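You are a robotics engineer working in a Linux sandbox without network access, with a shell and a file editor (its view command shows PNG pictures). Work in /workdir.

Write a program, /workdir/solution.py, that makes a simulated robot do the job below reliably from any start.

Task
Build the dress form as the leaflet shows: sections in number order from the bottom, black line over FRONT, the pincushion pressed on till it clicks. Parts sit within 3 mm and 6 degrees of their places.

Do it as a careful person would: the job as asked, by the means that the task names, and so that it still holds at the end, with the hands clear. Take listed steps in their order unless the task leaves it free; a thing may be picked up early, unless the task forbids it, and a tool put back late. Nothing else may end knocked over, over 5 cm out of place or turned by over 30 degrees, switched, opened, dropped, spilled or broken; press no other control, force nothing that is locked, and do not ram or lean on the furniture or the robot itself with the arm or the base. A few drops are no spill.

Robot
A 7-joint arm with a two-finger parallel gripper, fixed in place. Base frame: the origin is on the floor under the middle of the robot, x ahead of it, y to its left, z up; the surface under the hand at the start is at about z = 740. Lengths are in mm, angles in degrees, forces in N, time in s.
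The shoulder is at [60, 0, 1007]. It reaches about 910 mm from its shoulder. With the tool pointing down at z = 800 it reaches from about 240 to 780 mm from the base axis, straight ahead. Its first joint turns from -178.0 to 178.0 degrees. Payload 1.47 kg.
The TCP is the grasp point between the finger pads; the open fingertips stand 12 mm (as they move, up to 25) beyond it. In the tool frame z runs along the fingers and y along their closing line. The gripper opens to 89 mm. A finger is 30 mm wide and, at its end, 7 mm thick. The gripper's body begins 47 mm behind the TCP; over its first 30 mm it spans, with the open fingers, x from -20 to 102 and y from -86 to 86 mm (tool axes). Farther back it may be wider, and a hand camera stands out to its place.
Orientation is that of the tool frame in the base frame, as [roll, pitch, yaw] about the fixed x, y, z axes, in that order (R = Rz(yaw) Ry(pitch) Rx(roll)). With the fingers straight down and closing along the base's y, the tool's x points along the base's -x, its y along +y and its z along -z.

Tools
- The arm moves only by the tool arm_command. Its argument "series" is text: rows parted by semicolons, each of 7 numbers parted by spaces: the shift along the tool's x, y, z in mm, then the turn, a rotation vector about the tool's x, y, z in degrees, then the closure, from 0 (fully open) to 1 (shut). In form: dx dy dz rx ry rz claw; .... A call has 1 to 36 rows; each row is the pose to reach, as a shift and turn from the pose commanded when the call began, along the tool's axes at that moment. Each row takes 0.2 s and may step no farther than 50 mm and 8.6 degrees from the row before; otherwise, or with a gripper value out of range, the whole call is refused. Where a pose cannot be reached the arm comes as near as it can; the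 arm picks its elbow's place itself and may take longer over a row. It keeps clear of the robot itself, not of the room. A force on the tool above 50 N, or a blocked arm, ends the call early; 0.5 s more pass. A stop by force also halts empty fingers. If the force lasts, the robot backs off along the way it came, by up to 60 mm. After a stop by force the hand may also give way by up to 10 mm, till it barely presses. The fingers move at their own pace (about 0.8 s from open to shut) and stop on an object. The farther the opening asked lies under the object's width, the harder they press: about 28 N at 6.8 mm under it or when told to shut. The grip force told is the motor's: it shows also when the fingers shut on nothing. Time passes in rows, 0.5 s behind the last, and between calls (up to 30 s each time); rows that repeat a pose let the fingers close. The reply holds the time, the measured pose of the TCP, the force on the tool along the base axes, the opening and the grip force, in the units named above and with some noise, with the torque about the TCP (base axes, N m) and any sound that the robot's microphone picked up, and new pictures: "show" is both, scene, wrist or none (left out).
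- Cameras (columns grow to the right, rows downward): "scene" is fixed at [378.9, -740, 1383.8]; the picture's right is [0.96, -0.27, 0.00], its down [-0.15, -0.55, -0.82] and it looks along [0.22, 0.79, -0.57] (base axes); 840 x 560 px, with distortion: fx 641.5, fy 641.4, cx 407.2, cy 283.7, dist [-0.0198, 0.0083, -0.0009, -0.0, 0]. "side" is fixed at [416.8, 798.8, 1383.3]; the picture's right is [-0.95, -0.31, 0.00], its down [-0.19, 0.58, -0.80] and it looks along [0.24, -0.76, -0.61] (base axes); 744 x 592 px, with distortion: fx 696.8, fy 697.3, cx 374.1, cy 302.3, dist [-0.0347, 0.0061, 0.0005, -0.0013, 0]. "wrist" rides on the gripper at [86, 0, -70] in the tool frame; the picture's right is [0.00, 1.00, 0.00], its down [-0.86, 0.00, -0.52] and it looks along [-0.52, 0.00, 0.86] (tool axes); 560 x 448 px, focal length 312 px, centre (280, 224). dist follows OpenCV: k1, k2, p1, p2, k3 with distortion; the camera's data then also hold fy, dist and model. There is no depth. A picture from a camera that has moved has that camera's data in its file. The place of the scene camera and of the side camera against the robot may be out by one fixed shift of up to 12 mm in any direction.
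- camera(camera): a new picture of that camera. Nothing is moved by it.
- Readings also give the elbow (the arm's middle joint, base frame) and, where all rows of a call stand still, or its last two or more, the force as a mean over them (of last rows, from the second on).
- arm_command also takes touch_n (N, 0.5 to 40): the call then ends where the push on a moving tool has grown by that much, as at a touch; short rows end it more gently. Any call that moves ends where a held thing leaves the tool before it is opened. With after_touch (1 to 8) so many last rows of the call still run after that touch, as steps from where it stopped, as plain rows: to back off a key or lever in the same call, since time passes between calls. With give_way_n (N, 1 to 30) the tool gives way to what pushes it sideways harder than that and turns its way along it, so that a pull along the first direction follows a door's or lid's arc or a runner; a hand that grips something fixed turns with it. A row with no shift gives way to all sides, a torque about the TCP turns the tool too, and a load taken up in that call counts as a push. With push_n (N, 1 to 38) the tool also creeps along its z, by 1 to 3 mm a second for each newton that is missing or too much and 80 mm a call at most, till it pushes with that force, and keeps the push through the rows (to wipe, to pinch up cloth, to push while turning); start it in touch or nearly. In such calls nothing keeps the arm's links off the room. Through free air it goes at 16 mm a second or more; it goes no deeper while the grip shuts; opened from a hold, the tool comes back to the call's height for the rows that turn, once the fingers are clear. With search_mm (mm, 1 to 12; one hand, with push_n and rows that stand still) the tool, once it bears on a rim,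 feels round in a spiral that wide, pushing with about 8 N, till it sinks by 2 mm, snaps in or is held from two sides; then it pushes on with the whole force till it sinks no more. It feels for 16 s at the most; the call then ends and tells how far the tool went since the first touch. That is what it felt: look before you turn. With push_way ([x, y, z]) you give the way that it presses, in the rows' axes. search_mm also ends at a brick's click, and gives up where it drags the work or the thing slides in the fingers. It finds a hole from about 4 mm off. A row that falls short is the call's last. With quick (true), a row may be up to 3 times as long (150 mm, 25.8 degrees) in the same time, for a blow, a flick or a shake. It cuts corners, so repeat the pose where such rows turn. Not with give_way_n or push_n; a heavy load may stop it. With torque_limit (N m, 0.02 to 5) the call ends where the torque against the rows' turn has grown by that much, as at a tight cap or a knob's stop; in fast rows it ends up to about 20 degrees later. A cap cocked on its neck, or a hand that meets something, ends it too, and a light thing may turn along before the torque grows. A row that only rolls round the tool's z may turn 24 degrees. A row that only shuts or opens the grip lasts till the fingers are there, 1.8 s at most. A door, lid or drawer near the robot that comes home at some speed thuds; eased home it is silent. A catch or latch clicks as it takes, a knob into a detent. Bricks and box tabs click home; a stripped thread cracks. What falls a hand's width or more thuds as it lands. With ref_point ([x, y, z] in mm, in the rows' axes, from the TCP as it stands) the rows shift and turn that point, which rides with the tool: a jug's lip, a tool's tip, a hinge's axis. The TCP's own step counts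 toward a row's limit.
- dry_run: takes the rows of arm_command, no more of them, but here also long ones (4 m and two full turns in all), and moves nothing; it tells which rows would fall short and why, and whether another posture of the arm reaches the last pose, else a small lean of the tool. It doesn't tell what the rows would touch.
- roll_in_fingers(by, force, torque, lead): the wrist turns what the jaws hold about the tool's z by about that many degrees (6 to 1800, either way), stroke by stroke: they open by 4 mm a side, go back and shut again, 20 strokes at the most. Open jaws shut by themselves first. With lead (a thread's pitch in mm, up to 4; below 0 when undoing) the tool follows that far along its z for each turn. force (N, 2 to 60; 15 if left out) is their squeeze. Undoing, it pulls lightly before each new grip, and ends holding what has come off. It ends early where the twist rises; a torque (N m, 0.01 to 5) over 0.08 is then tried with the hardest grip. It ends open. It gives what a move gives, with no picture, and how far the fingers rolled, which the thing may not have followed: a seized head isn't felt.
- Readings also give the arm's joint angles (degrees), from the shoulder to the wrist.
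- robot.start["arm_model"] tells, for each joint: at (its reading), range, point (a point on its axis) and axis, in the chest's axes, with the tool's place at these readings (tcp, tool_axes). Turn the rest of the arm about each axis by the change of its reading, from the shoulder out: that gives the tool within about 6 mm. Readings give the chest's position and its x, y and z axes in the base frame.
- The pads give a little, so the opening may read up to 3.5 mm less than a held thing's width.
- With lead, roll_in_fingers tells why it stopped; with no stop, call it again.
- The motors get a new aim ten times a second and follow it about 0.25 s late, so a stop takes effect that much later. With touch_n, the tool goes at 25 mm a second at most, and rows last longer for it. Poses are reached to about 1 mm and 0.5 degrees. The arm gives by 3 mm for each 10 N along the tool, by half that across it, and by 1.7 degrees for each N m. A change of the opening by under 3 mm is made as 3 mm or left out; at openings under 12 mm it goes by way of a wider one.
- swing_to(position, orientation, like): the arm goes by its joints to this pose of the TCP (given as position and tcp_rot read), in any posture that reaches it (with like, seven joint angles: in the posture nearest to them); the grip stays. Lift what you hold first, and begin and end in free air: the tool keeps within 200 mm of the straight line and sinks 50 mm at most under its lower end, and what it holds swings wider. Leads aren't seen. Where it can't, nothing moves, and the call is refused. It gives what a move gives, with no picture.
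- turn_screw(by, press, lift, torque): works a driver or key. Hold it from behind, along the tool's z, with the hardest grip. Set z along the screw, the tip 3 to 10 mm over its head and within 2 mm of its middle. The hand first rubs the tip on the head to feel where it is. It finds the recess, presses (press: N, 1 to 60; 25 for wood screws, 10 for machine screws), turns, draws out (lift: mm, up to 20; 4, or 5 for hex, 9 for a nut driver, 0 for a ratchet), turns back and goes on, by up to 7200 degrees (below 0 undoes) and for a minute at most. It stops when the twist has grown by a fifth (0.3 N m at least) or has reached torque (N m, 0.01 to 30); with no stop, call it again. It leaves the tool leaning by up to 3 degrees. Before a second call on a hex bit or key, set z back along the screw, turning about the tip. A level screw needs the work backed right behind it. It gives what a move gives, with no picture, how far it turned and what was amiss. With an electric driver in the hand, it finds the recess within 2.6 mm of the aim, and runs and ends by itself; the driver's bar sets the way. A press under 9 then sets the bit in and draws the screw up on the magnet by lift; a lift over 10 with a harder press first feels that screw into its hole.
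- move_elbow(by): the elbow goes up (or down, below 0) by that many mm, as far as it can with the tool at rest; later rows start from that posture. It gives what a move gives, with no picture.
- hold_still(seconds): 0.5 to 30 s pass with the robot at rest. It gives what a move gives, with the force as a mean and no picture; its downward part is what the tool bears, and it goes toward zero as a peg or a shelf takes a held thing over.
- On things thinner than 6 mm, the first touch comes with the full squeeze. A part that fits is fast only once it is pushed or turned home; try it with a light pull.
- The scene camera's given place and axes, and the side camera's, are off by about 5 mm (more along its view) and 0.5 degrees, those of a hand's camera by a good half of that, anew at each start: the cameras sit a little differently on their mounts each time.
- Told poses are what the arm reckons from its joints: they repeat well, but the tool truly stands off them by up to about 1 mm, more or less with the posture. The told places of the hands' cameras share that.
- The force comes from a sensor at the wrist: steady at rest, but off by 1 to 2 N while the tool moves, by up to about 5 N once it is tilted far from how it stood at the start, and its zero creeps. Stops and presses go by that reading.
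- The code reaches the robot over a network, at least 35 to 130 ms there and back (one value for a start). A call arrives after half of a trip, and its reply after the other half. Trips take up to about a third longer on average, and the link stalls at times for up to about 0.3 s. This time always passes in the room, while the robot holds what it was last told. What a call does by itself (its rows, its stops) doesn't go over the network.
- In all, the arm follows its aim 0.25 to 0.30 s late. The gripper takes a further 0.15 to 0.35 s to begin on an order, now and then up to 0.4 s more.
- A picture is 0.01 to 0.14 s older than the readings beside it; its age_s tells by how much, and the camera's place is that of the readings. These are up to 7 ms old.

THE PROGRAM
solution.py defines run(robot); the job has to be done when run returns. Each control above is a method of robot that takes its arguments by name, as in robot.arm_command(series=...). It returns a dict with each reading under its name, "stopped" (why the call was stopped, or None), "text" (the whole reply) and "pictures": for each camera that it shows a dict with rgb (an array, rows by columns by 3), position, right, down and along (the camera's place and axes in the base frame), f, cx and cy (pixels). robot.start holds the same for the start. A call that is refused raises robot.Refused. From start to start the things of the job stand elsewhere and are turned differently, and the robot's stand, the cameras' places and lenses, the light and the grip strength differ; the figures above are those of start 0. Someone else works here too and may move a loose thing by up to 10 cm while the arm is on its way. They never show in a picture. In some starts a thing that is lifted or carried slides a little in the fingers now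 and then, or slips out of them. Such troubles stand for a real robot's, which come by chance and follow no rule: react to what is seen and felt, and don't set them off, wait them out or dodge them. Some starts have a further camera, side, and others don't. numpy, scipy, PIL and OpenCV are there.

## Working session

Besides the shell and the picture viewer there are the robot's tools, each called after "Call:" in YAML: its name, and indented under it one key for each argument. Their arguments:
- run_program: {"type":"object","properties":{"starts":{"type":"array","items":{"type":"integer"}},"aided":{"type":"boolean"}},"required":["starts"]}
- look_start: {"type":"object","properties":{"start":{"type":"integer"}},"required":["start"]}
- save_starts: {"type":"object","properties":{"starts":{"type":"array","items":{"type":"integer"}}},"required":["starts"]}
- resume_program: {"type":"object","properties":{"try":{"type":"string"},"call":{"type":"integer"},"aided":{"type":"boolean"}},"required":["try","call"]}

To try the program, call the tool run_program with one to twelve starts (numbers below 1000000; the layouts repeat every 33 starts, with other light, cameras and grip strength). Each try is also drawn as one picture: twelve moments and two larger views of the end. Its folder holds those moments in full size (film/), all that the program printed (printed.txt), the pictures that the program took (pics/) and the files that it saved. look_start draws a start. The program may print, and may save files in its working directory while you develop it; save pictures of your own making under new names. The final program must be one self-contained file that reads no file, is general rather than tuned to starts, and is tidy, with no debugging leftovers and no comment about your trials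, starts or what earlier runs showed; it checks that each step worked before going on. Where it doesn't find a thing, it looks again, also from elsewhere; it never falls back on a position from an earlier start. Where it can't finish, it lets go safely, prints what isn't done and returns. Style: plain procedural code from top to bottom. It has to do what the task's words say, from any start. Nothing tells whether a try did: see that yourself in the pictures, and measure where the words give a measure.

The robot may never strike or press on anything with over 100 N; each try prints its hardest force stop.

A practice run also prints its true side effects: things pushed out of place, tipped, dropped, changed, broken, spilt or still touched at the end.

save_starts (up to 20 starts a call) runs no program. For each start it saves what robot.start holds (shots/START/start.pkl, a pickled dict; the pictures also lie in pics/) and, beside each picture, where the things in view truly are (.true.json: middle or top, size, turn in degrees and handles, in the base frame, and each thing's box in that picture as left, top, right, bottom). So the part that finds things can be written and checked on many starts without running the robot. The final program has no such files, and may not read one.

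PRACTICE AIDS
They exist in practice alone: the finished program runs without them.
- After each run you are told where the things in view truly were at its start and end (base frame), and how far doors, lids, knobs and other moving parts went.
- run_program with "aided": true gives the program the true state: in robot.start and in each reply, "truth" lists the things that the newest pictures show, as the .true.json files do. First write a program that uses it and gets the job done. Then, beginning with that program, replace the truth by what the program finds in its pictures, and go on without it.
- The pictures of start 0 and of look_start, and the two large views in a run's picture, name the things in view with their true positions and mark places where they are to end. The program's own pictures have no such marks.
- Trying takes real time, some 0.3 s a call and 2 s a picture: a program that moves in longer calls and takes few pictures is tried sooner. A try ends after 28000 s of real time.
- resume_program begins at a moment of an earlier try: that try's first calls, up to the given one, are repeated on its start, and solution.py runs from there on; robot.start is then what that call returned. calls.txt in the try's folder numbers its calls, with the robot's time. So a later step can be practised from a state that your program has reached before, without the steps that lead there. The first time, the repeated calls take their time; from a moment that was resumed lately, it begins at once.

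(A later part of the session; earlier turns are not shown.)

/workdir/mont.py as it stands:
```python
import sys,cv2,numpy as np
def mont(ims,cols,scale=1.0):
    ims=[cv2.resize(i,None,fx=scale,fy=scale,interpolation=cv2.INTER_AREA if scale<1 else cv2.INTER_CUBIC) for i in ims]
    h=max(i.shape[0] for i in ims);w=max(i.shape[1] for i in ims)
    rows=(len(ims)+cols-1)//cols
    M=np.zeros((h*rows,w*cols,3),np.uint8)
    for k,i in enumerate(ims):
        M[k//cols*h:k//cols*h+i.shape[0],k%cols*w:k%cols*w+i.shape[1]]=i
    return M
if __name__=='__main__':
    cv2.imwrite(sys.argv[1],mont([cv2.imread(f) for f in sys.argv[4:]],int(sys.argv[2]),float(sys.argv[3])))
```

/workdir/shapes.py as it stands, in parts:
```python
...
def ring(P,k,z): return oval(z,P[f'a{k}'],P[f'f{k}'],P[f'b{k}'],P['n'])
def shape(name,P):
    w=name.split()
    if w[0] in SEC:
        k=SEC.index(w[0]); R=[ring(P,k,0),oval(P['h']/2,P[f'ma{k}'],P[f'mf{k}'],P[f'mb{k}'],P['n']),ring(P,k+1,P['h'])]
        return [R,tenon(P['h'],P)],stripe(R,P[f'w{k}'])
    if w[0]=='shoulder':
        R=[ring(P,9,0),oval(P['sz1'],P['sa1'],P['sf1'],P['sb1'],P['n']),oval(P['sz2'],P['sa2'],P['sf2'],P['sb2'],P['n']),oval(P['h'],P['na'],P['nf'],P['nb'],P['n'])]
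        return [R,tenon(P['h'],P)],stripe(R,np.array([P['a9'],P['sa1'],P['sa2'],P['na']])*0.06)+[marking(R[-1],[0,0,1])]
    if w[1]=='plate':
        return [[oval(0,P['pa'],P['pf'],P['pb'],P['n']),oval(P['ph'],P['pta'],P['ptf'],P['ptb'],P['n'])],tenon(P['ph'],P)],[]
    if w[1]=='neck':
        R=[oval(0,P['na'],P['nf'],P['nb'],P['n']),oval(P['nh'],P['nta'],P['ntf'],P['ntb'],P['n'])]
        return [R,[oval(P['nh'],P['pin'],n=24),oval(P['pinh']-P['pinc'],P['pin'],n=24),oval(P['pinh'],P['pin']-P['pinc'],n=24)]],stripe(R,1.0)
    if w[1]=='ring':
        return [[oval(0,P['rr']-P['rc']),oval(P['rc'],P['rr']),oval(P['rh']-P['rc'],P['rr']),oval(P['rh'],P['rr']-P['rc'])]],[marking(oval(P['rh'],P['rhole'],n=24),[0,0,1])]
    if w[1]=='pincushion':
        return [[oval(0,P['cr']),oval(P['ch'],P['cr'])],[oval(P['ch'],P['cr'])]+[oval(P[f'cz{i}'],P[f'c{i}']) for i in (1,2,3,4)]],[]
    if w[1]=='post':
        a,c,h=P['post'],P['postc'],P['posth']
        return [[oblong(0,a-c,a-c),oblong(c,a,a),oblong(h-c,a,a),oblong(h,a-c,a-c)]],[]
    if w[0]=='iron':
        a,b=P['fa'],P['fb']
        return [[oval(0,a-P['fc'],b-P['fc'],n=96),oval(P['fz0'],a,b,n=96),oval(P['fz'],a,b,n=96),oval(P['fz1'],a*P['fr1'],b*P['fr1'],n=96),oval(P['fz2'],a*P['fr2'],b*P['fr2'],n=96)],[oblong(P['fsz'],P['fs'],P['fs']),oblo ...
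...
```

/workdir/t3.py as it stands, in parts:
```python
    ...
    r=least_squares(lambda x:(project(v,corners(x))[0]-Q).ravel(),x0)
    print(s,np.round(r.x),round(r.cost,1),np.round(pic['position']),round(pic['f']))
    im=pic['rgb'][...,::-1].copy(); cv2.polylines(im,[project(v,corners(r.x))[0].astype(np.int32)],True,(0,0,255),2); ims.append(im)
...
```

View /workdir/v/a.png

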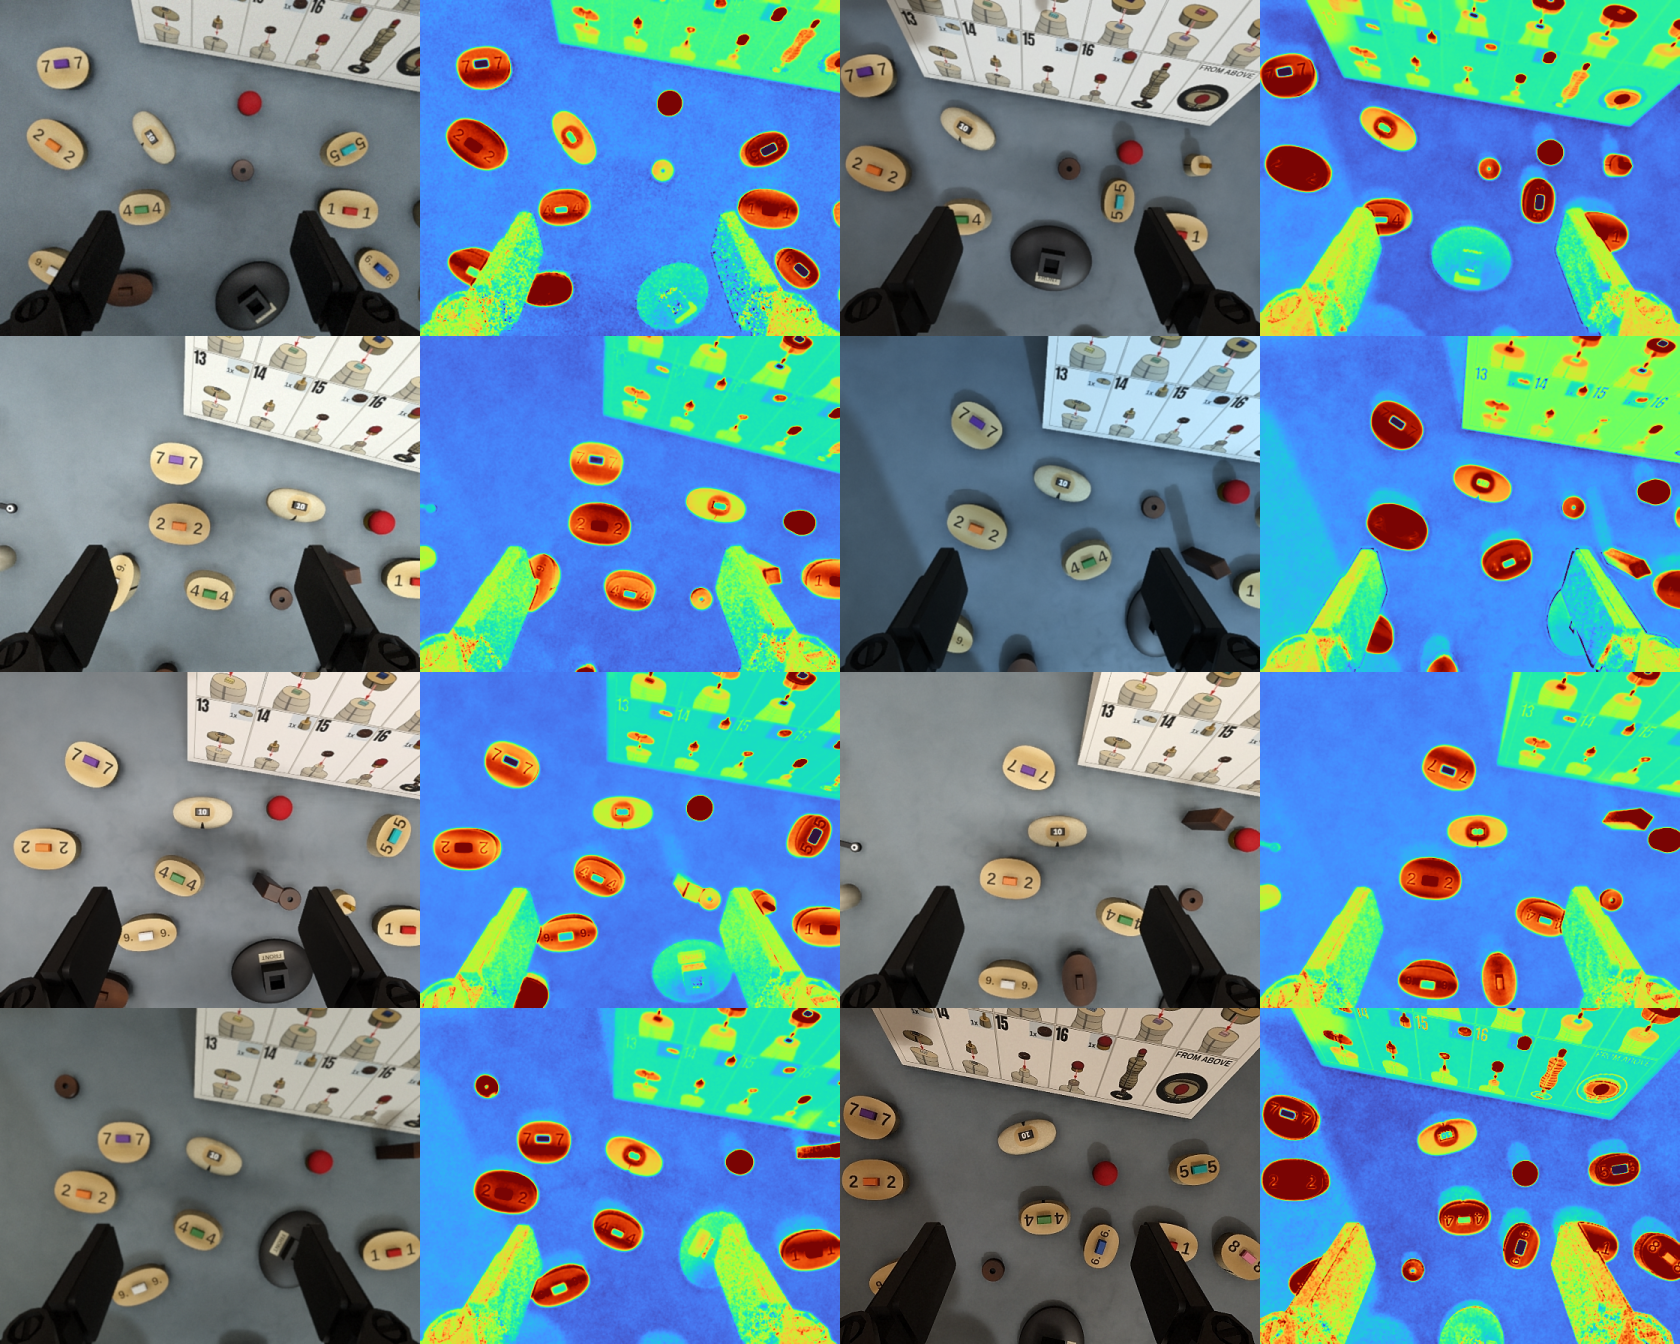

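```bash
mkdir -p /workdir/src && cd /workdir/src && cat > a_shapes.py <<'E'
"""Builds the dress form: post into the foot, plate, sections 1 to 10, neck, ring, pincushion.

Every part is found by fitting its outline to the hand camera's pictures. Poses are 4 x 4 matrices in
the base frame, in mm and degrees. A part's origin is at its bottom, on the form's axis; its front is -y.
"""
import cv2
import numpy as np
from scipy.spatial import ConvexHull
from scipy.spatial.transform import Rotation

UP = np.array([0.0, 0.0, 1.0])
SECTIONS = ('seat', 'hip', 'haunch', 'belly', 'waist', 'midriff', 'rib', 'bust', 'chest', 'shoulder')
ORDER = ('foot', 'post', 'plate') + SECTIONS + ('neck', 'ring', 'pincushion')

# Half length, depth to the front and depth to the back: at the seams between the sections, and half way up each.
SEAMS = ((39, 24, 26), (42, 25, 29), (43, 26, 31), (39, 25, 27), (33, 23, 22),
         (30, 22, 20), (32, 25, 21), (36, 33, 23), (38, 30, 25), (43, 23, 23))
MIDDLES = ((40.5, 24.5, 27.5), (42.4, 25.5, 30.1), (41.8, 25.5, 27.9), (35.7, 23.8, 24.1), (30.9, 22.3, 20.6),
           (30.5, 23.2, 20.3), (34.0, 29.7, 22.0), (36.8, 32.0, 24.2), (40.8, 26.2, 24.2))


# ---------------------------------------------------------------- geometry

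def unit(v):
    return v / np.maximum(np.linalg.norm(v, axis=-1, keepdims=True), 1e-9)


def wrap(angle, period=360):
    return (angle + period / 2) % period - period / 2


def heading(angle):
    return np.array([np.cos(np.radians(angle)), np.sin(np.radians(angle)), 0.0])


def bearing(v):
    return np.degrees(np.arctan2(v[..., 1], v[..., 0]))


def frame(position=(0, 0, 0), turn=(0, 0, 0)):
    T = np.eye(4)
    T[:3, :3] = Rotation.from_rotvec(np.array(turn, float), degrees=True).as_matrix()
    T[:3, 3] = position
    return T


def inverse(T):
    return np.linalg.inv(T)


def carry(T, points):
    return np.asarray(points, float) @ T[:3, :3].T + T[:3, 3]


def turn_of(T):
    return Rotation.from_matrix(T[:3, :3]).as_rotvec(degrees=True)


def tilt_of(T):
    return np.degrees(np.arccos(np.clip(T[2, 2], -1, 1)))


def turned(T, turn, about):
    return frame(about, turn) @ frame(-np.asarray(about, float)) @ T


def levelled(T, z):
    return frame([T[0, 3], T[1, 3], z], bearing(T[:3, 0]) * UP)


# ---------------------------------------------------------------- shapes

def oval(z, half, front=None, back=None, power=2.0, count=64):
    angle = (np.arange(count) + 0.5) * 2 * np.pi / count
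    c, s = np.cos(angle), np.sin(angle)
    front = half if front is None else front
    back = front if back is None else back
    r = (np.abs(c) ** power + np.abs(s) ** power) ** (-1 / power)
    return np.c_[half * r * c, np.where(s < 0, front, back) * r * s, np.full(count, z)]


def oblong(z, a, b, x=0.0, y=0.0):
    return np.array([[x + a, y + b, z], [x - a, y + b, z], [x - a, y - b, z], [x + a, y - b, z]], float)


def solid_edges(rings):
    """Edges of a stack of rings: both ends and the normals of the two faces that meet there."""
    here = np.array(rings)
    ahead = np.roll(here, -1, 1)
    side = unit(np.cross(ahead[1:] - here[:-1], here[1:] - ahead[:-1]))
    lid = np.tile(UP, (1, here.shape[1], 1))
    faces = np.concatenate([-lid, side, lid])
    around = np.stack([here, ahead, faces[:-1], faces[1:]], 2)
    upward = np.stack([here[:-1], here[1:], np.roll(side, 1, 1), side], 2)
    return np.concatenate([around, upward]).reshape(-1, 4, 3)


def marking(points, normal, closed=True):
    normal = np.broadcast_to(normal, points.shape)
    edges = np.stack([points, np.roll(points, -1, 0), normal, normal], 1)
    return edges if closed else edges[:-1]


def black_line(rings, half_width):
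    spine = np.array([[0, ring[:, 1].min(), ring[0, 2]] for ring in rings])
    normal = unit(np.cross([1, 0, 0], np.diff(spine, axis=0)))
    side = np.outer(np.broadcast_to(half_width, len(spine)), [1, 0, 0])
    return [marking(spine + way * side, np.r_[normal, normal[-1:]], False) for way in (-1, 1)]


def make_model(solids, marks=(), pitch=1.6, **facts):
    """Points along all edges of some convex solids and of the marks on them, with the solids' bounding planes."""
    groups = [solid_edges(rings) for rings in solids] + list(marks)
    edges = np.concatenate(groups)
    owner = np.concatenate([np.full(len(group), i) for i, group in enumerate(groups)])
    counts = np.maximum(1, np.round(np.linalg.norm(edges[:, 1] - edges[:, 0], axis=1) / pitch)).astype(int)
    share = np.concatenate([(np.arange(count) + 0.5) / count for count in counts])
    edges, owner = np.repeat(edges, counts, 0), np.repeat(owner, counts)
    clouds = [np.concatenate([ring[::max(1, len(ring) // 24)] for ring in rings]) for rings in solids]
    corners = np.concatenate(clouds)
    middle = (clouds[0].min(0) + clouds[0].max(0)) / 2
    return dict(points=edges[:, 0] + share[:, None] * (edges[:, 1] - edges[:, 0]),
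                tangents=unit(edges[:, 1] - edges[:, 0]), normals=edges[:, 2:], owner=owner,
                sharp=((edges[:, 2] * edges[:, 3]).sum(1) < 0.85) | (owner >= len(solids)),
                hulls=[np.unique(np.round(ConvexHull(cloud).equations, 4), axis=0) for cloud in clouds],
                clouds=clouds, corners=corners, middle=middle, radius=np.linalg.norm(corners - middle, axis=1).max(),
                wall=np.array(solids[0]), **facts)


def make_models():
    """Facts: colour, the turn after which it looks the same, its height over the part below, how far it slides on."""
    def tenon(z):
        return [oblong(z, 10, 5.5), oblong(z + 4.5, 10, 5.5), oblong(z + 6, 8.5, 4)]

    def slab(*levels):
        return [oval(*level, power=2.3) for level in levels]

    mortise = marking(oblong(0, 10.3, 5.8), -UP)
    models = {}
    models['foot'] = make_model(
        [[oval(0, 58.8, 46.4), oval(2, 61.5, 49.1), oval(6.7, 61.5, 49.1), oval(11.3, 51.4, 41), oval(12, 40, 32)],
         [oblong(12, 17, 17), oblong(30, 17, 17)]],
        [marking(oblong(30, 10.2, 10.2), UP), marking(oblong(12.4, 18.3, 6.8, y=-27.6), UP)],
        colour='black', period=360, rise=0, lead=0)
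    models['post'] = make_model(
        [[oblong(0, 8.6, 8.6), oblong(1.4, 10, 10), oblong(66.6, 10, 10), oblong(68, 8.6, 8.6)]],
        colour='brown', period=90, rise=12, lead=18)
    models['plate'] = make_model(
        [slab((0, 34, 20), (20, 39, 25)), tenon(20)], [marking(oblong(0, 10.3, 10.3), -UP)],
        colour='brown', period=180, rise=56, lead=12)
    for i, name in enumerate(SECTIONS[:-1]):
        rings = slab((0, *SEAMS[i]), (8.5, *MIDDLES[i]), (17, *SEAMS[i + 1]))
        models[name] = make_model([rings, tenon(17)], black_line(rings, 0.06 * MIDDLES[i][0]) + [mortise],
                                  colour='wood', period=360, rise=17 if i else 20, lead=6)
    rings = slab((0, *SEAMS[-1]), (8.2, 42.1, 21.1, 22), (11, 38.2, 19.7, 20.8), (17, 17, 14, 15))
    models['shoulder'] = make_model(
        [rings, tenon(17)], black_line(rings, [2.6, 2.5, 2.3, 1]) + [marking(rings[-1], UP), mortise],
        colour='wood', period=360, rise=17, lead=6)
    rings = slab((0, 17, 14, 15), (20, 14, 14, 14))
    pin = [oval(20, 3.9, count=24), oval(37, 3.9, count=24), oval(38, 2.9, count=24)]
    models['neck'] = make_model([rings, pin], black_line(rings, 1) + [mortise],
                                colour='wood', period=360, rise=17, lead=6)
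    models['ring'] = make_model(
        [[oval(0, 15.4), oval(1.1, 16.5), oval(7.9, 16.5), oval(9, 15.4)]],
        [marking(oval(9, 4.2, count=24), UP), marking(oval(0, 4.2, count=24), -UP)],
        colour='brown', period=0, rise=20, lead=18)
    models['pincushion'] = make_model(
        [[oval(0, 15.8), oval(11.2, 15.8)],
         [oval(11.2, 15.8), oval(12.2, 16.5), oval(17.7, 17.3), oval(23.7, 13.3), oval(26.5, 2.8)]],
        [marking(oval(0, 4.2, count=24), -UP)], colour='red', period=0, rise=9, lead=9)
    sheet = [carry(frame(turn=[0, -60, 0]), oblong(z, 148.5, 210, x=148.5)) for z in (-1, 0)]
    models['leaflet'] = make_model([sheet], pitch=6, colour='white', period=360)
    return models


MODELS = make_models()


def finger_reach(opening):
    """How far the fingertips stand beyond the TCP."""
    return np.interp(opening, [0, 18, 36, 53, 71, 89], [25.2, 25.6, 24.9, 22.8, 19.0, 12.7])


def finger_model(opening):
    tip, inner = finger_reach(opening), opening / 2
    solids = []
    for side in (-1, 1):
        solids += [[oblong(z, 15.5, 3.7, y=side * (inner + 3.8)) for z in (tip - 44, tip + 0.5)],
                   [oblong(z, 12, 5, y=side * (inner + 11)) for z in (tip - 45, tip - 17)],
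                   [oblong(-58, 21, 30, y=side * (inner / 2 + 36)), oblong(tip - 40, 21, 9, y=side * (inner + 14))]]
    return make_model(solids, pitch=100)
E
cat > b_edges.py <<'E'


# ---------------------------------------------------------------- fitting outlines to pictures

def make_view(world, picture, tool, opening):
    told = np.eye(4)
    told[:3, :3] = Rotation.from_matrix(np.array([picture[k] for k in ('right', 'down', 'along')]).T).as_matrix()
    told[:3, 3] = picture['position']
    rgb = cv2.GaussianBlur(picture['rgb'].astype(np.float32), (0, 0), 0.7)
    tone = rgb @ np.array([[0.3, 0.55, 0.15], [1.0, -0.2, -0.8], [-0.4, 0.9, -0.5]], np.float32).T
    return dict(told=told, camera=told @ world['mount'], focal=picture['f'], rgb=rgb, tone=tone,
                centre=np.array([picture['cx'], picture['cy']]) - 0.5, tool=tool, fingers=finger_model(opening))


def project(view, points):
    local = (np.asarray(points) - view['camera'][:3, 3]) @ view['camera'][:3, :3]
    return view['centre'] + view['focal'] * local[..., :2] / np.maximum(local[..., 2:], 1.0)


def on_plane(view, pixel, z):
    ray = view['camera'][:3, :3] @ np.append((pixel - view['centre']) / view['focal'], 1)
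    return view['camera'][:3, 3] + ray * (z - view['camera'][2, 3]) / min(ray[2], -1e-3)


def in_picture(view, pixels, border=4):
    return np.all((pixels > border) & (pixels < np.array(view['rgb'].shape[1::-1]) - 1 - border), -1)


def sample(image, pixels):
    flat = pixels.reshape(-1, 2).astype(np.float32)
    padded = np.concatenate([flat, np.zeros((512 - len(flat) % 512, 2), np.float32)]).reshape(-1, 512, 2)
    values = cv2.remap(image, padded, None, cv2.INTER_CUBIC, borderMode=cv2.BORDER_REPLICATE)
    return values.reshape((-1,) + image.shape[2:])[:len(flat)].reshape(pixels.shape[:-1] + image.shape[2:])


def behind(points, eye, planes):
    """Whether a convex solid lies between the points and the eye."""
    distance = np.linalg.norm(eye - points, axis=1)
    rate = unit(eye - points) @ planes[:, :3].T
    crossing = -(points @ planes[:, :3].T + planes[:, 3]) / np.where(np.abs(rate) < 1e-9, 1e-9, rate)
    enter = np.where(rate < 0, crossing, 0).max(1).clip(0)
    leave = np.minimum(np.where(rate >= 0, crossing, 1e9).min(1), distance)
    return leave - enter > 0.6


def unhidden(view, points, others):
    """Which points show in the picture, past the fingers and the other things (pairs of model and pose)."""
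    eye = view['camera'][:3, 3]
    seen = in_picture(view, project(view, points))
    for model, T in [(view['fingers'], view['tool'])] + others:
        to_thing = carry(T, model['middle']) - eye
        along = unit(points - eye) @ to_thing
        near = np.flatnonzero(seen & (to_thing @ to_thing - along ** 2 < model['radius'] ** 2))
        if len(near):
            local = carry(inverse(T), np.vstack([points[near], eye]))
            seen[near] = ~np.any([behind(local[:-1], local[-1], planes) for planes in model['hulls']], 0)
    return seen


def outline(view, model, T, others):
    """The edge points that show, their normals in the picture, and the share of the outline that they make up."""
    eye = carry(inverse(T), view['camera'][:3, 3])
    facing = np.einsum('ik,ijk->ij', unit(eye - model['points']), model['normals'])
    kept = np.flatnonzero((facing.prod(1) < 0) | (model['sharp'] & (facing.min(1) > 0.12)))
    for i, planes in enumerate(model['hulls']):
        kept = kept[~behind(model['points'][kept], eye, planes) | (model['owner'][kept] == i)]
    points = carry(T, model['points'][kept])
    along = project(view, points + model['tangents'][kept] @ T[:3, :3].T) - project(view, points)
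    seen = unhidden(view, points, others)
    long = np.linalg.norm(along, axis=1) * np.linalg.norm(eye - model['middle']) > 0.25 * view['focal']
    return points[seen & long], unit(along[seen & long])[:, ::-1] * [1, -1], seen.sum() / max(1, len(seen))


def find_edges(view, pixels, normals, reach):
    """For each pixel, the offset of the likeliest edge along its normal and how distinct that edge is."""
    steps = np.arange(-reach - 1, reach + 1.01, 0.5)
    at = pixels[:, None] + normals[:, None] * steps[:, None]
    across = normals[:, None, ::-1] * [1, -1]
    profile = sum(sample(view['tone'], at + k * across) for k in (-1, 0, 1)) / 3
    slope = np.linalg.norm(profile[:, 2:] - profile[:, :-2], axis=2) * np.sqrt(80 / (profile[:, 1:-1, 0] + 25))
    before, peak, after = slope[:, :-2], slope[:, 1:-1], slope[:, 2:]
    offset = steps[2:-2] + 0.25 * (before - after) / np.minimum(before - 2 * peak + after, -1e-6)
    is_peak = (peak >= before) & (peak >= after) & (peak > 2.5)
    best = np.arange(len(pixels)), (is_peak * peak / (peak + 10) * np.exp(-(offset / reach) ** 2)).argmax(1)
    return offset[best] * is_peak[best], (peak[best] / (peak[best] + 8)) ** 2 * is_peak[best]


def edge_errors(view, model, T, others, reach):
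    """Edge points, pixels of edge shift for each mm that they move, their errors in pixels and their weights."""
    points, normals, _ = outline(view, model, T, others)
    error, weight = find_edges(view, project(view, points), normals, reach)
    axes = view['camera'][:3, :3]
    local = (points - view['camera'][:3, 3]) @ axes
    rate = np.c_[normals, -(normals * local[:, :2]).sum(1) / local[:, 2]] * view['focal'] / local[:, 2:]
    return points, rate @ axes.T, error, weight / (1 + (error / (0.35 * reach)) ** 2)


def motion_rates(points, rate, about, axes):
    return np.c_[rate @ axes, np.radians(np.cross(points - about, rate)) @ axes]


def fit(views, pieces, T, others, leeway, reaches=(6, 4, 3, 2, 2), axes=np.eye(3)):
    """Moves a rigid group (pairs of model and pose within it) onto its edges; leeway is by shift and by turn."""
    stiffness = 1 / np.square(leeway)
    pivot = carry(pieces[-1][1], pieces[-1][0]['middle'])
    moved = np.zeros(6)
    for reach in reaches:
        matrix, pull = np.diag(stiffness), -stiffness * moved
        placed = [(model, T @ offset) for model, offset in pieces]
        about = carry(T, pivot)
        for view in views:
            for i, (model, pose) in enumerate(placed):
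                points, rate, error, weight = edge_errors(view, model, pose, others + placed[i + 1:], reach)
                rates = motion_rates(points, rate, about, axes)
                matrix += rates.T @ (rates * weight[:, None])
                pull += rates.T @ (weight * error)
        step = np.linalg.solve(matrix, pull)
        moved += step
        T = frame(axes @ step[:3]) @ turned(T, axes @ step[3:], about)
    return T


def support(view, model, T, others):
    """How well the picture's edges bear out a pose (0 to 1), and the share of the outline that shows."""
    points, normals, share = outline(view, model, T, others)
    if len(points) < 15:
        return 0.0, 0.0
    error, weight = find_edges(view, project(view, points), normals, 2)
    return np.mean(np.minimum(1, 3 * weight) * np.exp(-(error / 0.9) ** 2)), share


def calibrate(world, views):
    """Fits how the camera sits on the hand and the table's height, together with the parts that lie on it."""
    names = [name for name in ORDER if name in world['poses'] and tilt_of(world['poses'][name]) < 3]
    for reach in (6, 5, 4, 3, 2, 2):
        matrix = np.diag([0.02] * 3 + [1.0] * 3 + [0.05] + [0.01] * 3 * len(names))
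        pull = np.zeros(len(matrix))
        for view in views:
            for i, name in enumerate(names):
                T = world['poses'][name]
                points, rate, error, weight = edge_errors(view, MODELS[name], T, things(world, name), reach)
                own = motion_rates(points, rate, T[:3, 3], np.eye(3))
                camera = motion_rates(points, rate, view['camera'][:3, 3], view['camera'][:3, :3])
                rates = np.c_[-camera, own[:, [2, 0, 1, 5]]]
                columns = list(range(7)) + [7 + 3 * i, 8 + 3 * i, 9 + 3 * i]
                matrix[np.ix_(columns, columns)] += rates.T @ (rates * weight[:, None])
                pull[columns] += rates.T @ (weight * error)
        step = np.linalg.solve(matrix, pull)
        world['mount'] = world['mount'] @ frame(step[:3], step[3:6])
        world['table'] += step[6]
        for name, (x, y, yaw) in zip(names, step[7:].reshape(-1, 3)):
            world['poses'][name] = levelled(frame([x, y, 0]) @ world['poses'][name] @ frame(turn=yaw * UP), world['table'])
        for view in views:
            view['camera'] = view['told'] @ world['mount']


def things(world, *left_out):
    return [(MODELS[name], T) for name, T in world['poses'].items() if name not in left_out]
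E
cd /workdir; cat > dev.py <<'E'
import pickle,glob,time,sys
for f in sorted(glob.glob('/workdir/src/[a-z]_*.py')): exec(compile(open(f).read(),f,'exec'))
from mont import mont
SHORT={'iron form foot':'foot','form post':'post','form plate':'plate','form neck':'neck','neck ring':'ring','red pincushion':'pincushion'}
def short(n): return SHORT.get(n,n.split()[0])
def true_pose(t,z=None):
    n=short(t['name']); m=MODELS[n]; c=(m['corners'].min(0)+m['corners'].max(0))/2
    return frame([t['centre'][0],t['centre'][1],t['foot_top_z'][0] if z is None else z],[0,0,t['yaw']])@frame([-c[0],-c[1],0])
def tool_of(r):
    T=np.eye(4);T[:3,3]=r['position'];T[:3,:3]=Rotation.from_euler('xyz',r['tcp_rot'],degrees=True).as_matrix();return T
def draw(view,items,scale=1.5,gamma=0.7):
    im=(255*(view['rgb'][...,::-1].clip(0,255)/255.)**gamma).astype(np.uint8); im=cv2.resize(im,None,fx=scale,fy=scale,interpolation=cv2.INTER_CUBIC)
    for k,(m,T) in enumerate(items):
        p,n,_=outline(view,m,T,items[:k]+items[k+1:])
        for q in project(view,p): cv2.circle(im,tuple(np.round(((q+.5)*scale-.5)*4).astype(int)),3,(0,255,0),-1,cv2.LINE_AA,2)
    return im
np.set_printoptions(precision=2,suppress=True,linewidth=200)
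E
cat > t5.py <<'E'
from dev import *
out={}
for f in sorted(glob.glob('runs/00[78]_*/log.pkl')):
    log,T,st=pickle.load(open(f,'rb')); t0=time.time()
    w=dict(mount=np.eye(4),table=740.,poses={short(n):true_pose(t) for n,t in T.items()})
    views=[make_view(w,pic,tool_of(r),r['gripper_width']) for tag,r,pic,tr in log]
    calibrate(w,views)
    e=np.array([np.r_[(w['poses'][short(n)]-true_pose(t))[:2,3]] for n,t in T.items()])
    print(f[5:16],w['mount'][:3,3],turn_of(w['mount']),round(w['table'],2),e.mean(0),e.std(0),round(time.time()-t0,1))
    out[f]=w
pickle.dump(out,open('cal.pkl','wb'))
E
python3 t5.py
```

```text
007_start0/ [ 1.78 -1.48 -6.71] [-0.18 -0.18  0.05] 740.07 [0.08 0.37] [0.23 0.33] 2.9
007_start7/ [-0.03  2.01 -2.12] [ 0.19  0.17 -0.32] 739.98 [-0.2   1.15] [0.5  0.38] 3.2
008_start10 [2.3  0.62 1.64] [-0.32 -0.09 -0.11] 740.1 [ 0.07 -0.2 ] [0.28 0.37] 2.9
008_start11 [-2.2   0.09 -0.54] [ 0.37 -0.07  0.18] 739.78 [0.76 0.88] [0.5  0.39] 3.0
008_start13 [-1.03 -1.66  1.55] [-0.18  0.37 -0.03] 740.44 [0.42 0.27] [0.3  0.33] 3.2
008_start17 [-0.31 -1.22  0.67] [-0.13 -0.23  0.12] 740.3 [-0.24  0.2 ] [0.27 0.36] 2.8
008_start19 [ 0.21 -2.05 -3.04] [ 0.32  0.18 -0.15] 740.04 [ 0.3  -0.01] [0.35 0.19] 3.2
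008_start2/ [ 3.53 -1.98  1.34] [-0.2  -0.06  0.09] 739.69 [-0.57  0.05] [0.35 0.35] 3.1
008_start3/ [-0.69  2.2  -2.67] [ 0.16 -0.25  0.25] 740.48 [-0.44  0.29] [0.26 0.34] 3.2
008_start4/ [-2.26 -1.41 -4.59] [-0.05 -0.04  0.18] 740.26 [0.27 0.71] [0.38 0.5 ] 3.2
008_start5/ [-2.21 -2.36 -4.47] [ 0.04  0.09 -0.1 ] 739.91 [ 0.04 -0.57] [0.37 0.33] 3.1
008_start8/ [ 3.01 -0.05  0.63] [-0.25 -0.12 -0.01] 740.84 [ 0.94 -1.56] [0.41 0.3 ] 2.9
```

```bash
cd /workdir; cat > t6.py <<'E'
from dev import *
from collections import defaultdict
import matplotlib; 
E
cat > t6.py <<'E'
from dev import *
from collections import defaultdict
cal=pickle.load(open('cal.pkl','rb'))
D=defaultdict(list);TEN=defaultdict(list)
for f,w in cal.items():
    log,T,st=pickle.load(open(f,'rb'))
    for tag,r,pic,tr in log:
        v=make_view(w,pic,tool_of(r),r['gripper_width'])
        L=np.log(cv2.GaussianBlur(v['rgb'],(0,0),1.0)+4)
        g=np.stack(np.meshgrid(np.arange(300,740,12.),np.arange(-400,400,12.),[740.]),-1).reshape(-1,3)
        g=g[unhidden(v,g,things(w))]
        tab=sample(L,project(v,g)); c=np.median(tab,0)
        feat=lambda d:np.c_[d[:,0]-d[:,1],d[:,1]-d[:,2],d.mean(1)]
        D['table'].append(feat(tab-c))
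        for n,P in w['poses'].items():
            m=MODELS[n]; W=m['wall']; cen=W.mean((0,1))
            pts=np.r_[(W[:-1]+W[1:]).reshape(-1,3)/2,(W[-1]-W[-1].mean(0))*0.8+W[-1].mean(0)]
            if n=='pincushion': pts=oval(23.7,13.3)
            X=carry(P,pts); eye=v['camera'][:3,3]
            ok=unhidden(v,X,things(w,n))&~behind(pts,carry(inverse(P),eye),m['hulls'][0]+[0,0,0,0.3])
            q=project(v,X[ok]); q0=project(v,carry(P,cen)); q=q0+(q-q0)*0.9
            if ok.sum()>5:
                d=feat(sample(L,q)-c); D[n if n not in SECTIONS[:-1] else 'section'].append(d); D['median '+(n if n not in SECTIONS[:-1] else 'section')].append(np.median(d,0)[None])
            if n in SECTIONS:
                a=carry(P,oblong(23,6.5,2)); b=carry(P,oval(17,14,10.5,count=16))
                if unhidden(v,np.r_[a,b],things(w,n)).all():
                    TEN[n].append(feat((np.median(sample(L,project(v,a)),0)-np.median(sample(L,project(v,b)),0))[None])[0])
for n in sorted(D):
    d=np.concatenate(D[n]); d=np.c_[d,d[:,0]+d[:,1],d[:,1]-d[:,0]]; p=np.percentile(d,[1,10,50,90,99],axis=0)
    print('%-18s'%n,'rg',p[:,0],'l',p[:,2],'u',p[:,3],'v',p[:,4])
for n in SECTIONS:
    d=np.array(TEN[n]); print(n,len(d),np.median(d,0),np.percentile(d,2,axis=0),np.percentile(d,98,axis=0))
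pickle.dump(dict(TEN),open('ten.pkl','wb'))
E
python3 t6.py
```

```text
foot               rg [0.02 0.05 0.1  0.13 0.17] l [-2.34 -1.25 -0.89 -0.27  0.45] u [0.03 0.09 0.16 0.25 0.35] v [-0.09 -0.06 -0.03  0.02  0.08]
median foot        rg [0.05 0.08 0.1  0.12 0.14] l [-1.11 -1.07 -0.87 -0.67 -0.41] u [0.08 0.12 0.16 0.2  0.23] v [-0.06 -0.05 -0.03 -0.03 -0.02]
median neck        rg [0.09 0.15 0.19 0.24 0.25] l [-0.6  -0.13  0.2   0.32  0.41] u [0.34 0.42 0.53 0.63 0.66] v [0.09 0.11 0.14 0.16 0.21]
median pincushion  rg [1.2  1.65 1.77 1.86 1.92] l [-1.38 -0.96 -0.79 -0.67 -0.59] u [1.18 1.54 1.66 1.76 1.83] v [-2.04 -1.98 -1.87 -1.74 -1.21]
median plate       rg [0.12 0.26 0.41 0.49 0.54] l [-1.73 -1.23 -0.76 -0.37 -0.04] u [0.16 0.4  0.68 0.82 0.93] v [-0.19 -0.17 -0.15 -0.12 -0.09]
median post        rg [0.16 0.22 0.33 0.42 0.44] l [-1.31 -1.18 -0.88 -0.67 -0.46] u [0.22 0.33 0.52 0.68 0.73] v [-0.18 -0.17 -0.14 -0.11 -0.07]
median ring        rg [0.21 0.25 0.37 0.45 0.47] l [-1.12 -0.95 -0.71 -0.38 -0.23] u [0.31 0.38 0.59 0.74 0.79] v [-0.19 -0.17 -0.15 -0.12 -0.09]
median section     rg [0.12 0.15 0.21 0.26 0.29] l [-0.88 -0.11  0.2   0.36  0.48] u [0.38 0.44 0.56 0.67 0.76] v [0.1  0.12 0.14 0.17 0.19]
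median shoulder    rg [0.1  0.12 0.15 0.19 0.21] l [0.04 0.19 0.35 0.46 0.56] u [0.29 0.33 0.4  0.46 0.52] v [0.07 0.08 0.09 0.1  0.11]
neck               rg [0.09 0.13 0.2  0.26 0.47] l [-0.94 -0.48  0.19  0.36  0.46] u [0.32 0.38 0.53 0.71 1.93] v [0.08 0.11 0.14 0.19 1.01]
pincushion         rg [1.26 1.55 1.75 1.89 2.01] l [-1.39 -1.06 -0.78 -0.61 -0.49] u [1.2  1.46 1.65 1.78 1.93] v [-2.13 -2.   -1.87 -1.63 -1.31]
plate              rg [0.11 0.24 0.39 0.51 0.57] l [-2.17 -1.68 -0.75 -0.36 -0.  ] u [0.16 0.37 0.62 0.88 1.  ] v [-0.21 -0.18 -0.14 -0.1  -0.05]
post               rg [0.05 0.13 0.32 0.47 0.53] l [-1.81 -1.46 -0.88 -0.51 -0.21] u [0.07 0.17 0.51 0.78 0.92] v [-0.22 -0.18 -0.14 -0.07 -0.02]
ring               rg [0.13 0.22 0.36 0.48 0.53] l [-1.8  -1.25 -0.69 -0.35 -0.16] u [0.17 0.32 0.57 0.8  0.91] v [-0.21 -0.18 -0.14 -0.1  -0.07]
section            rg [0.1  0.14 0.21 0.27 0.31] l [-1.17 -0.45  0.21  0.4   0.52] u [0.34 0.41 0.57 0.71 0.82] v [0.06 0.11 0.14 0.19 0.24]
shoulder           rg [0.09 0.12 0.16 0.24 0.29] l [-0.58  0.04  0.33  0.53  0.69] u [0.24 0.32 0.4  0.63 0.75] v [-0.    0.07  0.09  0.15  0.19]
table              rg [-0.03 -0.01  0.    0.02  0.08] l [-0.63 -0.26  0.    0.13  0.23] u [-0.05 -0.02  0.    0.04  0.18] v [-0.02 -0.01 -0.    0.01  0.03]
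seat 59 [ 0.94 -0.16 -0.63] [ 0.56 -0.28 -0.86] [ 1.32 -0.   -0.3 ]
hip 35 [ 0.36  0.37 -0.23] [ 0.2   0.11 -0.38] [ 0.5   0.64 -0.06]
haunch 42 [-0.01  0.73 -0.08] [-0.07  0.33 -0.19] [0.01 1.1  0.08]
belly 61 [-0.64  0.26 -0.47] [-0.95  0.09 -0.65] [-0.44  0.37 -0.29]
waist 44 [-1.09 -0.37 -0.1 ] [-1.56 -0.46 -0.21] [-0.72 -0.3   0.04]
midriff 77 [-0.52 -0.78 -0.36] [-0.77 -1.03 -0.55] [-0.15 -0.36  0.06]
rib 27 [ 0.31 -0.95 -0.44] [ 0.18 -1.15 -0.52] [ 0.38 -0.73 -0.31]
bust 36 [ 0.22 -0.43  0.18] [ 0.11 -0.53  0.09] [ 0.28 -0.33  0.27]
chest 57 [-0.14 -0.29  0.38] [-0.18 -0.37  0.19] [-0.1  -0.21  0.59]
shoulder 46 [-0.1  -0.25 -0.52] [-0.14 -0.31 -0.86] [-0.06 -0.18 -0.22]
```

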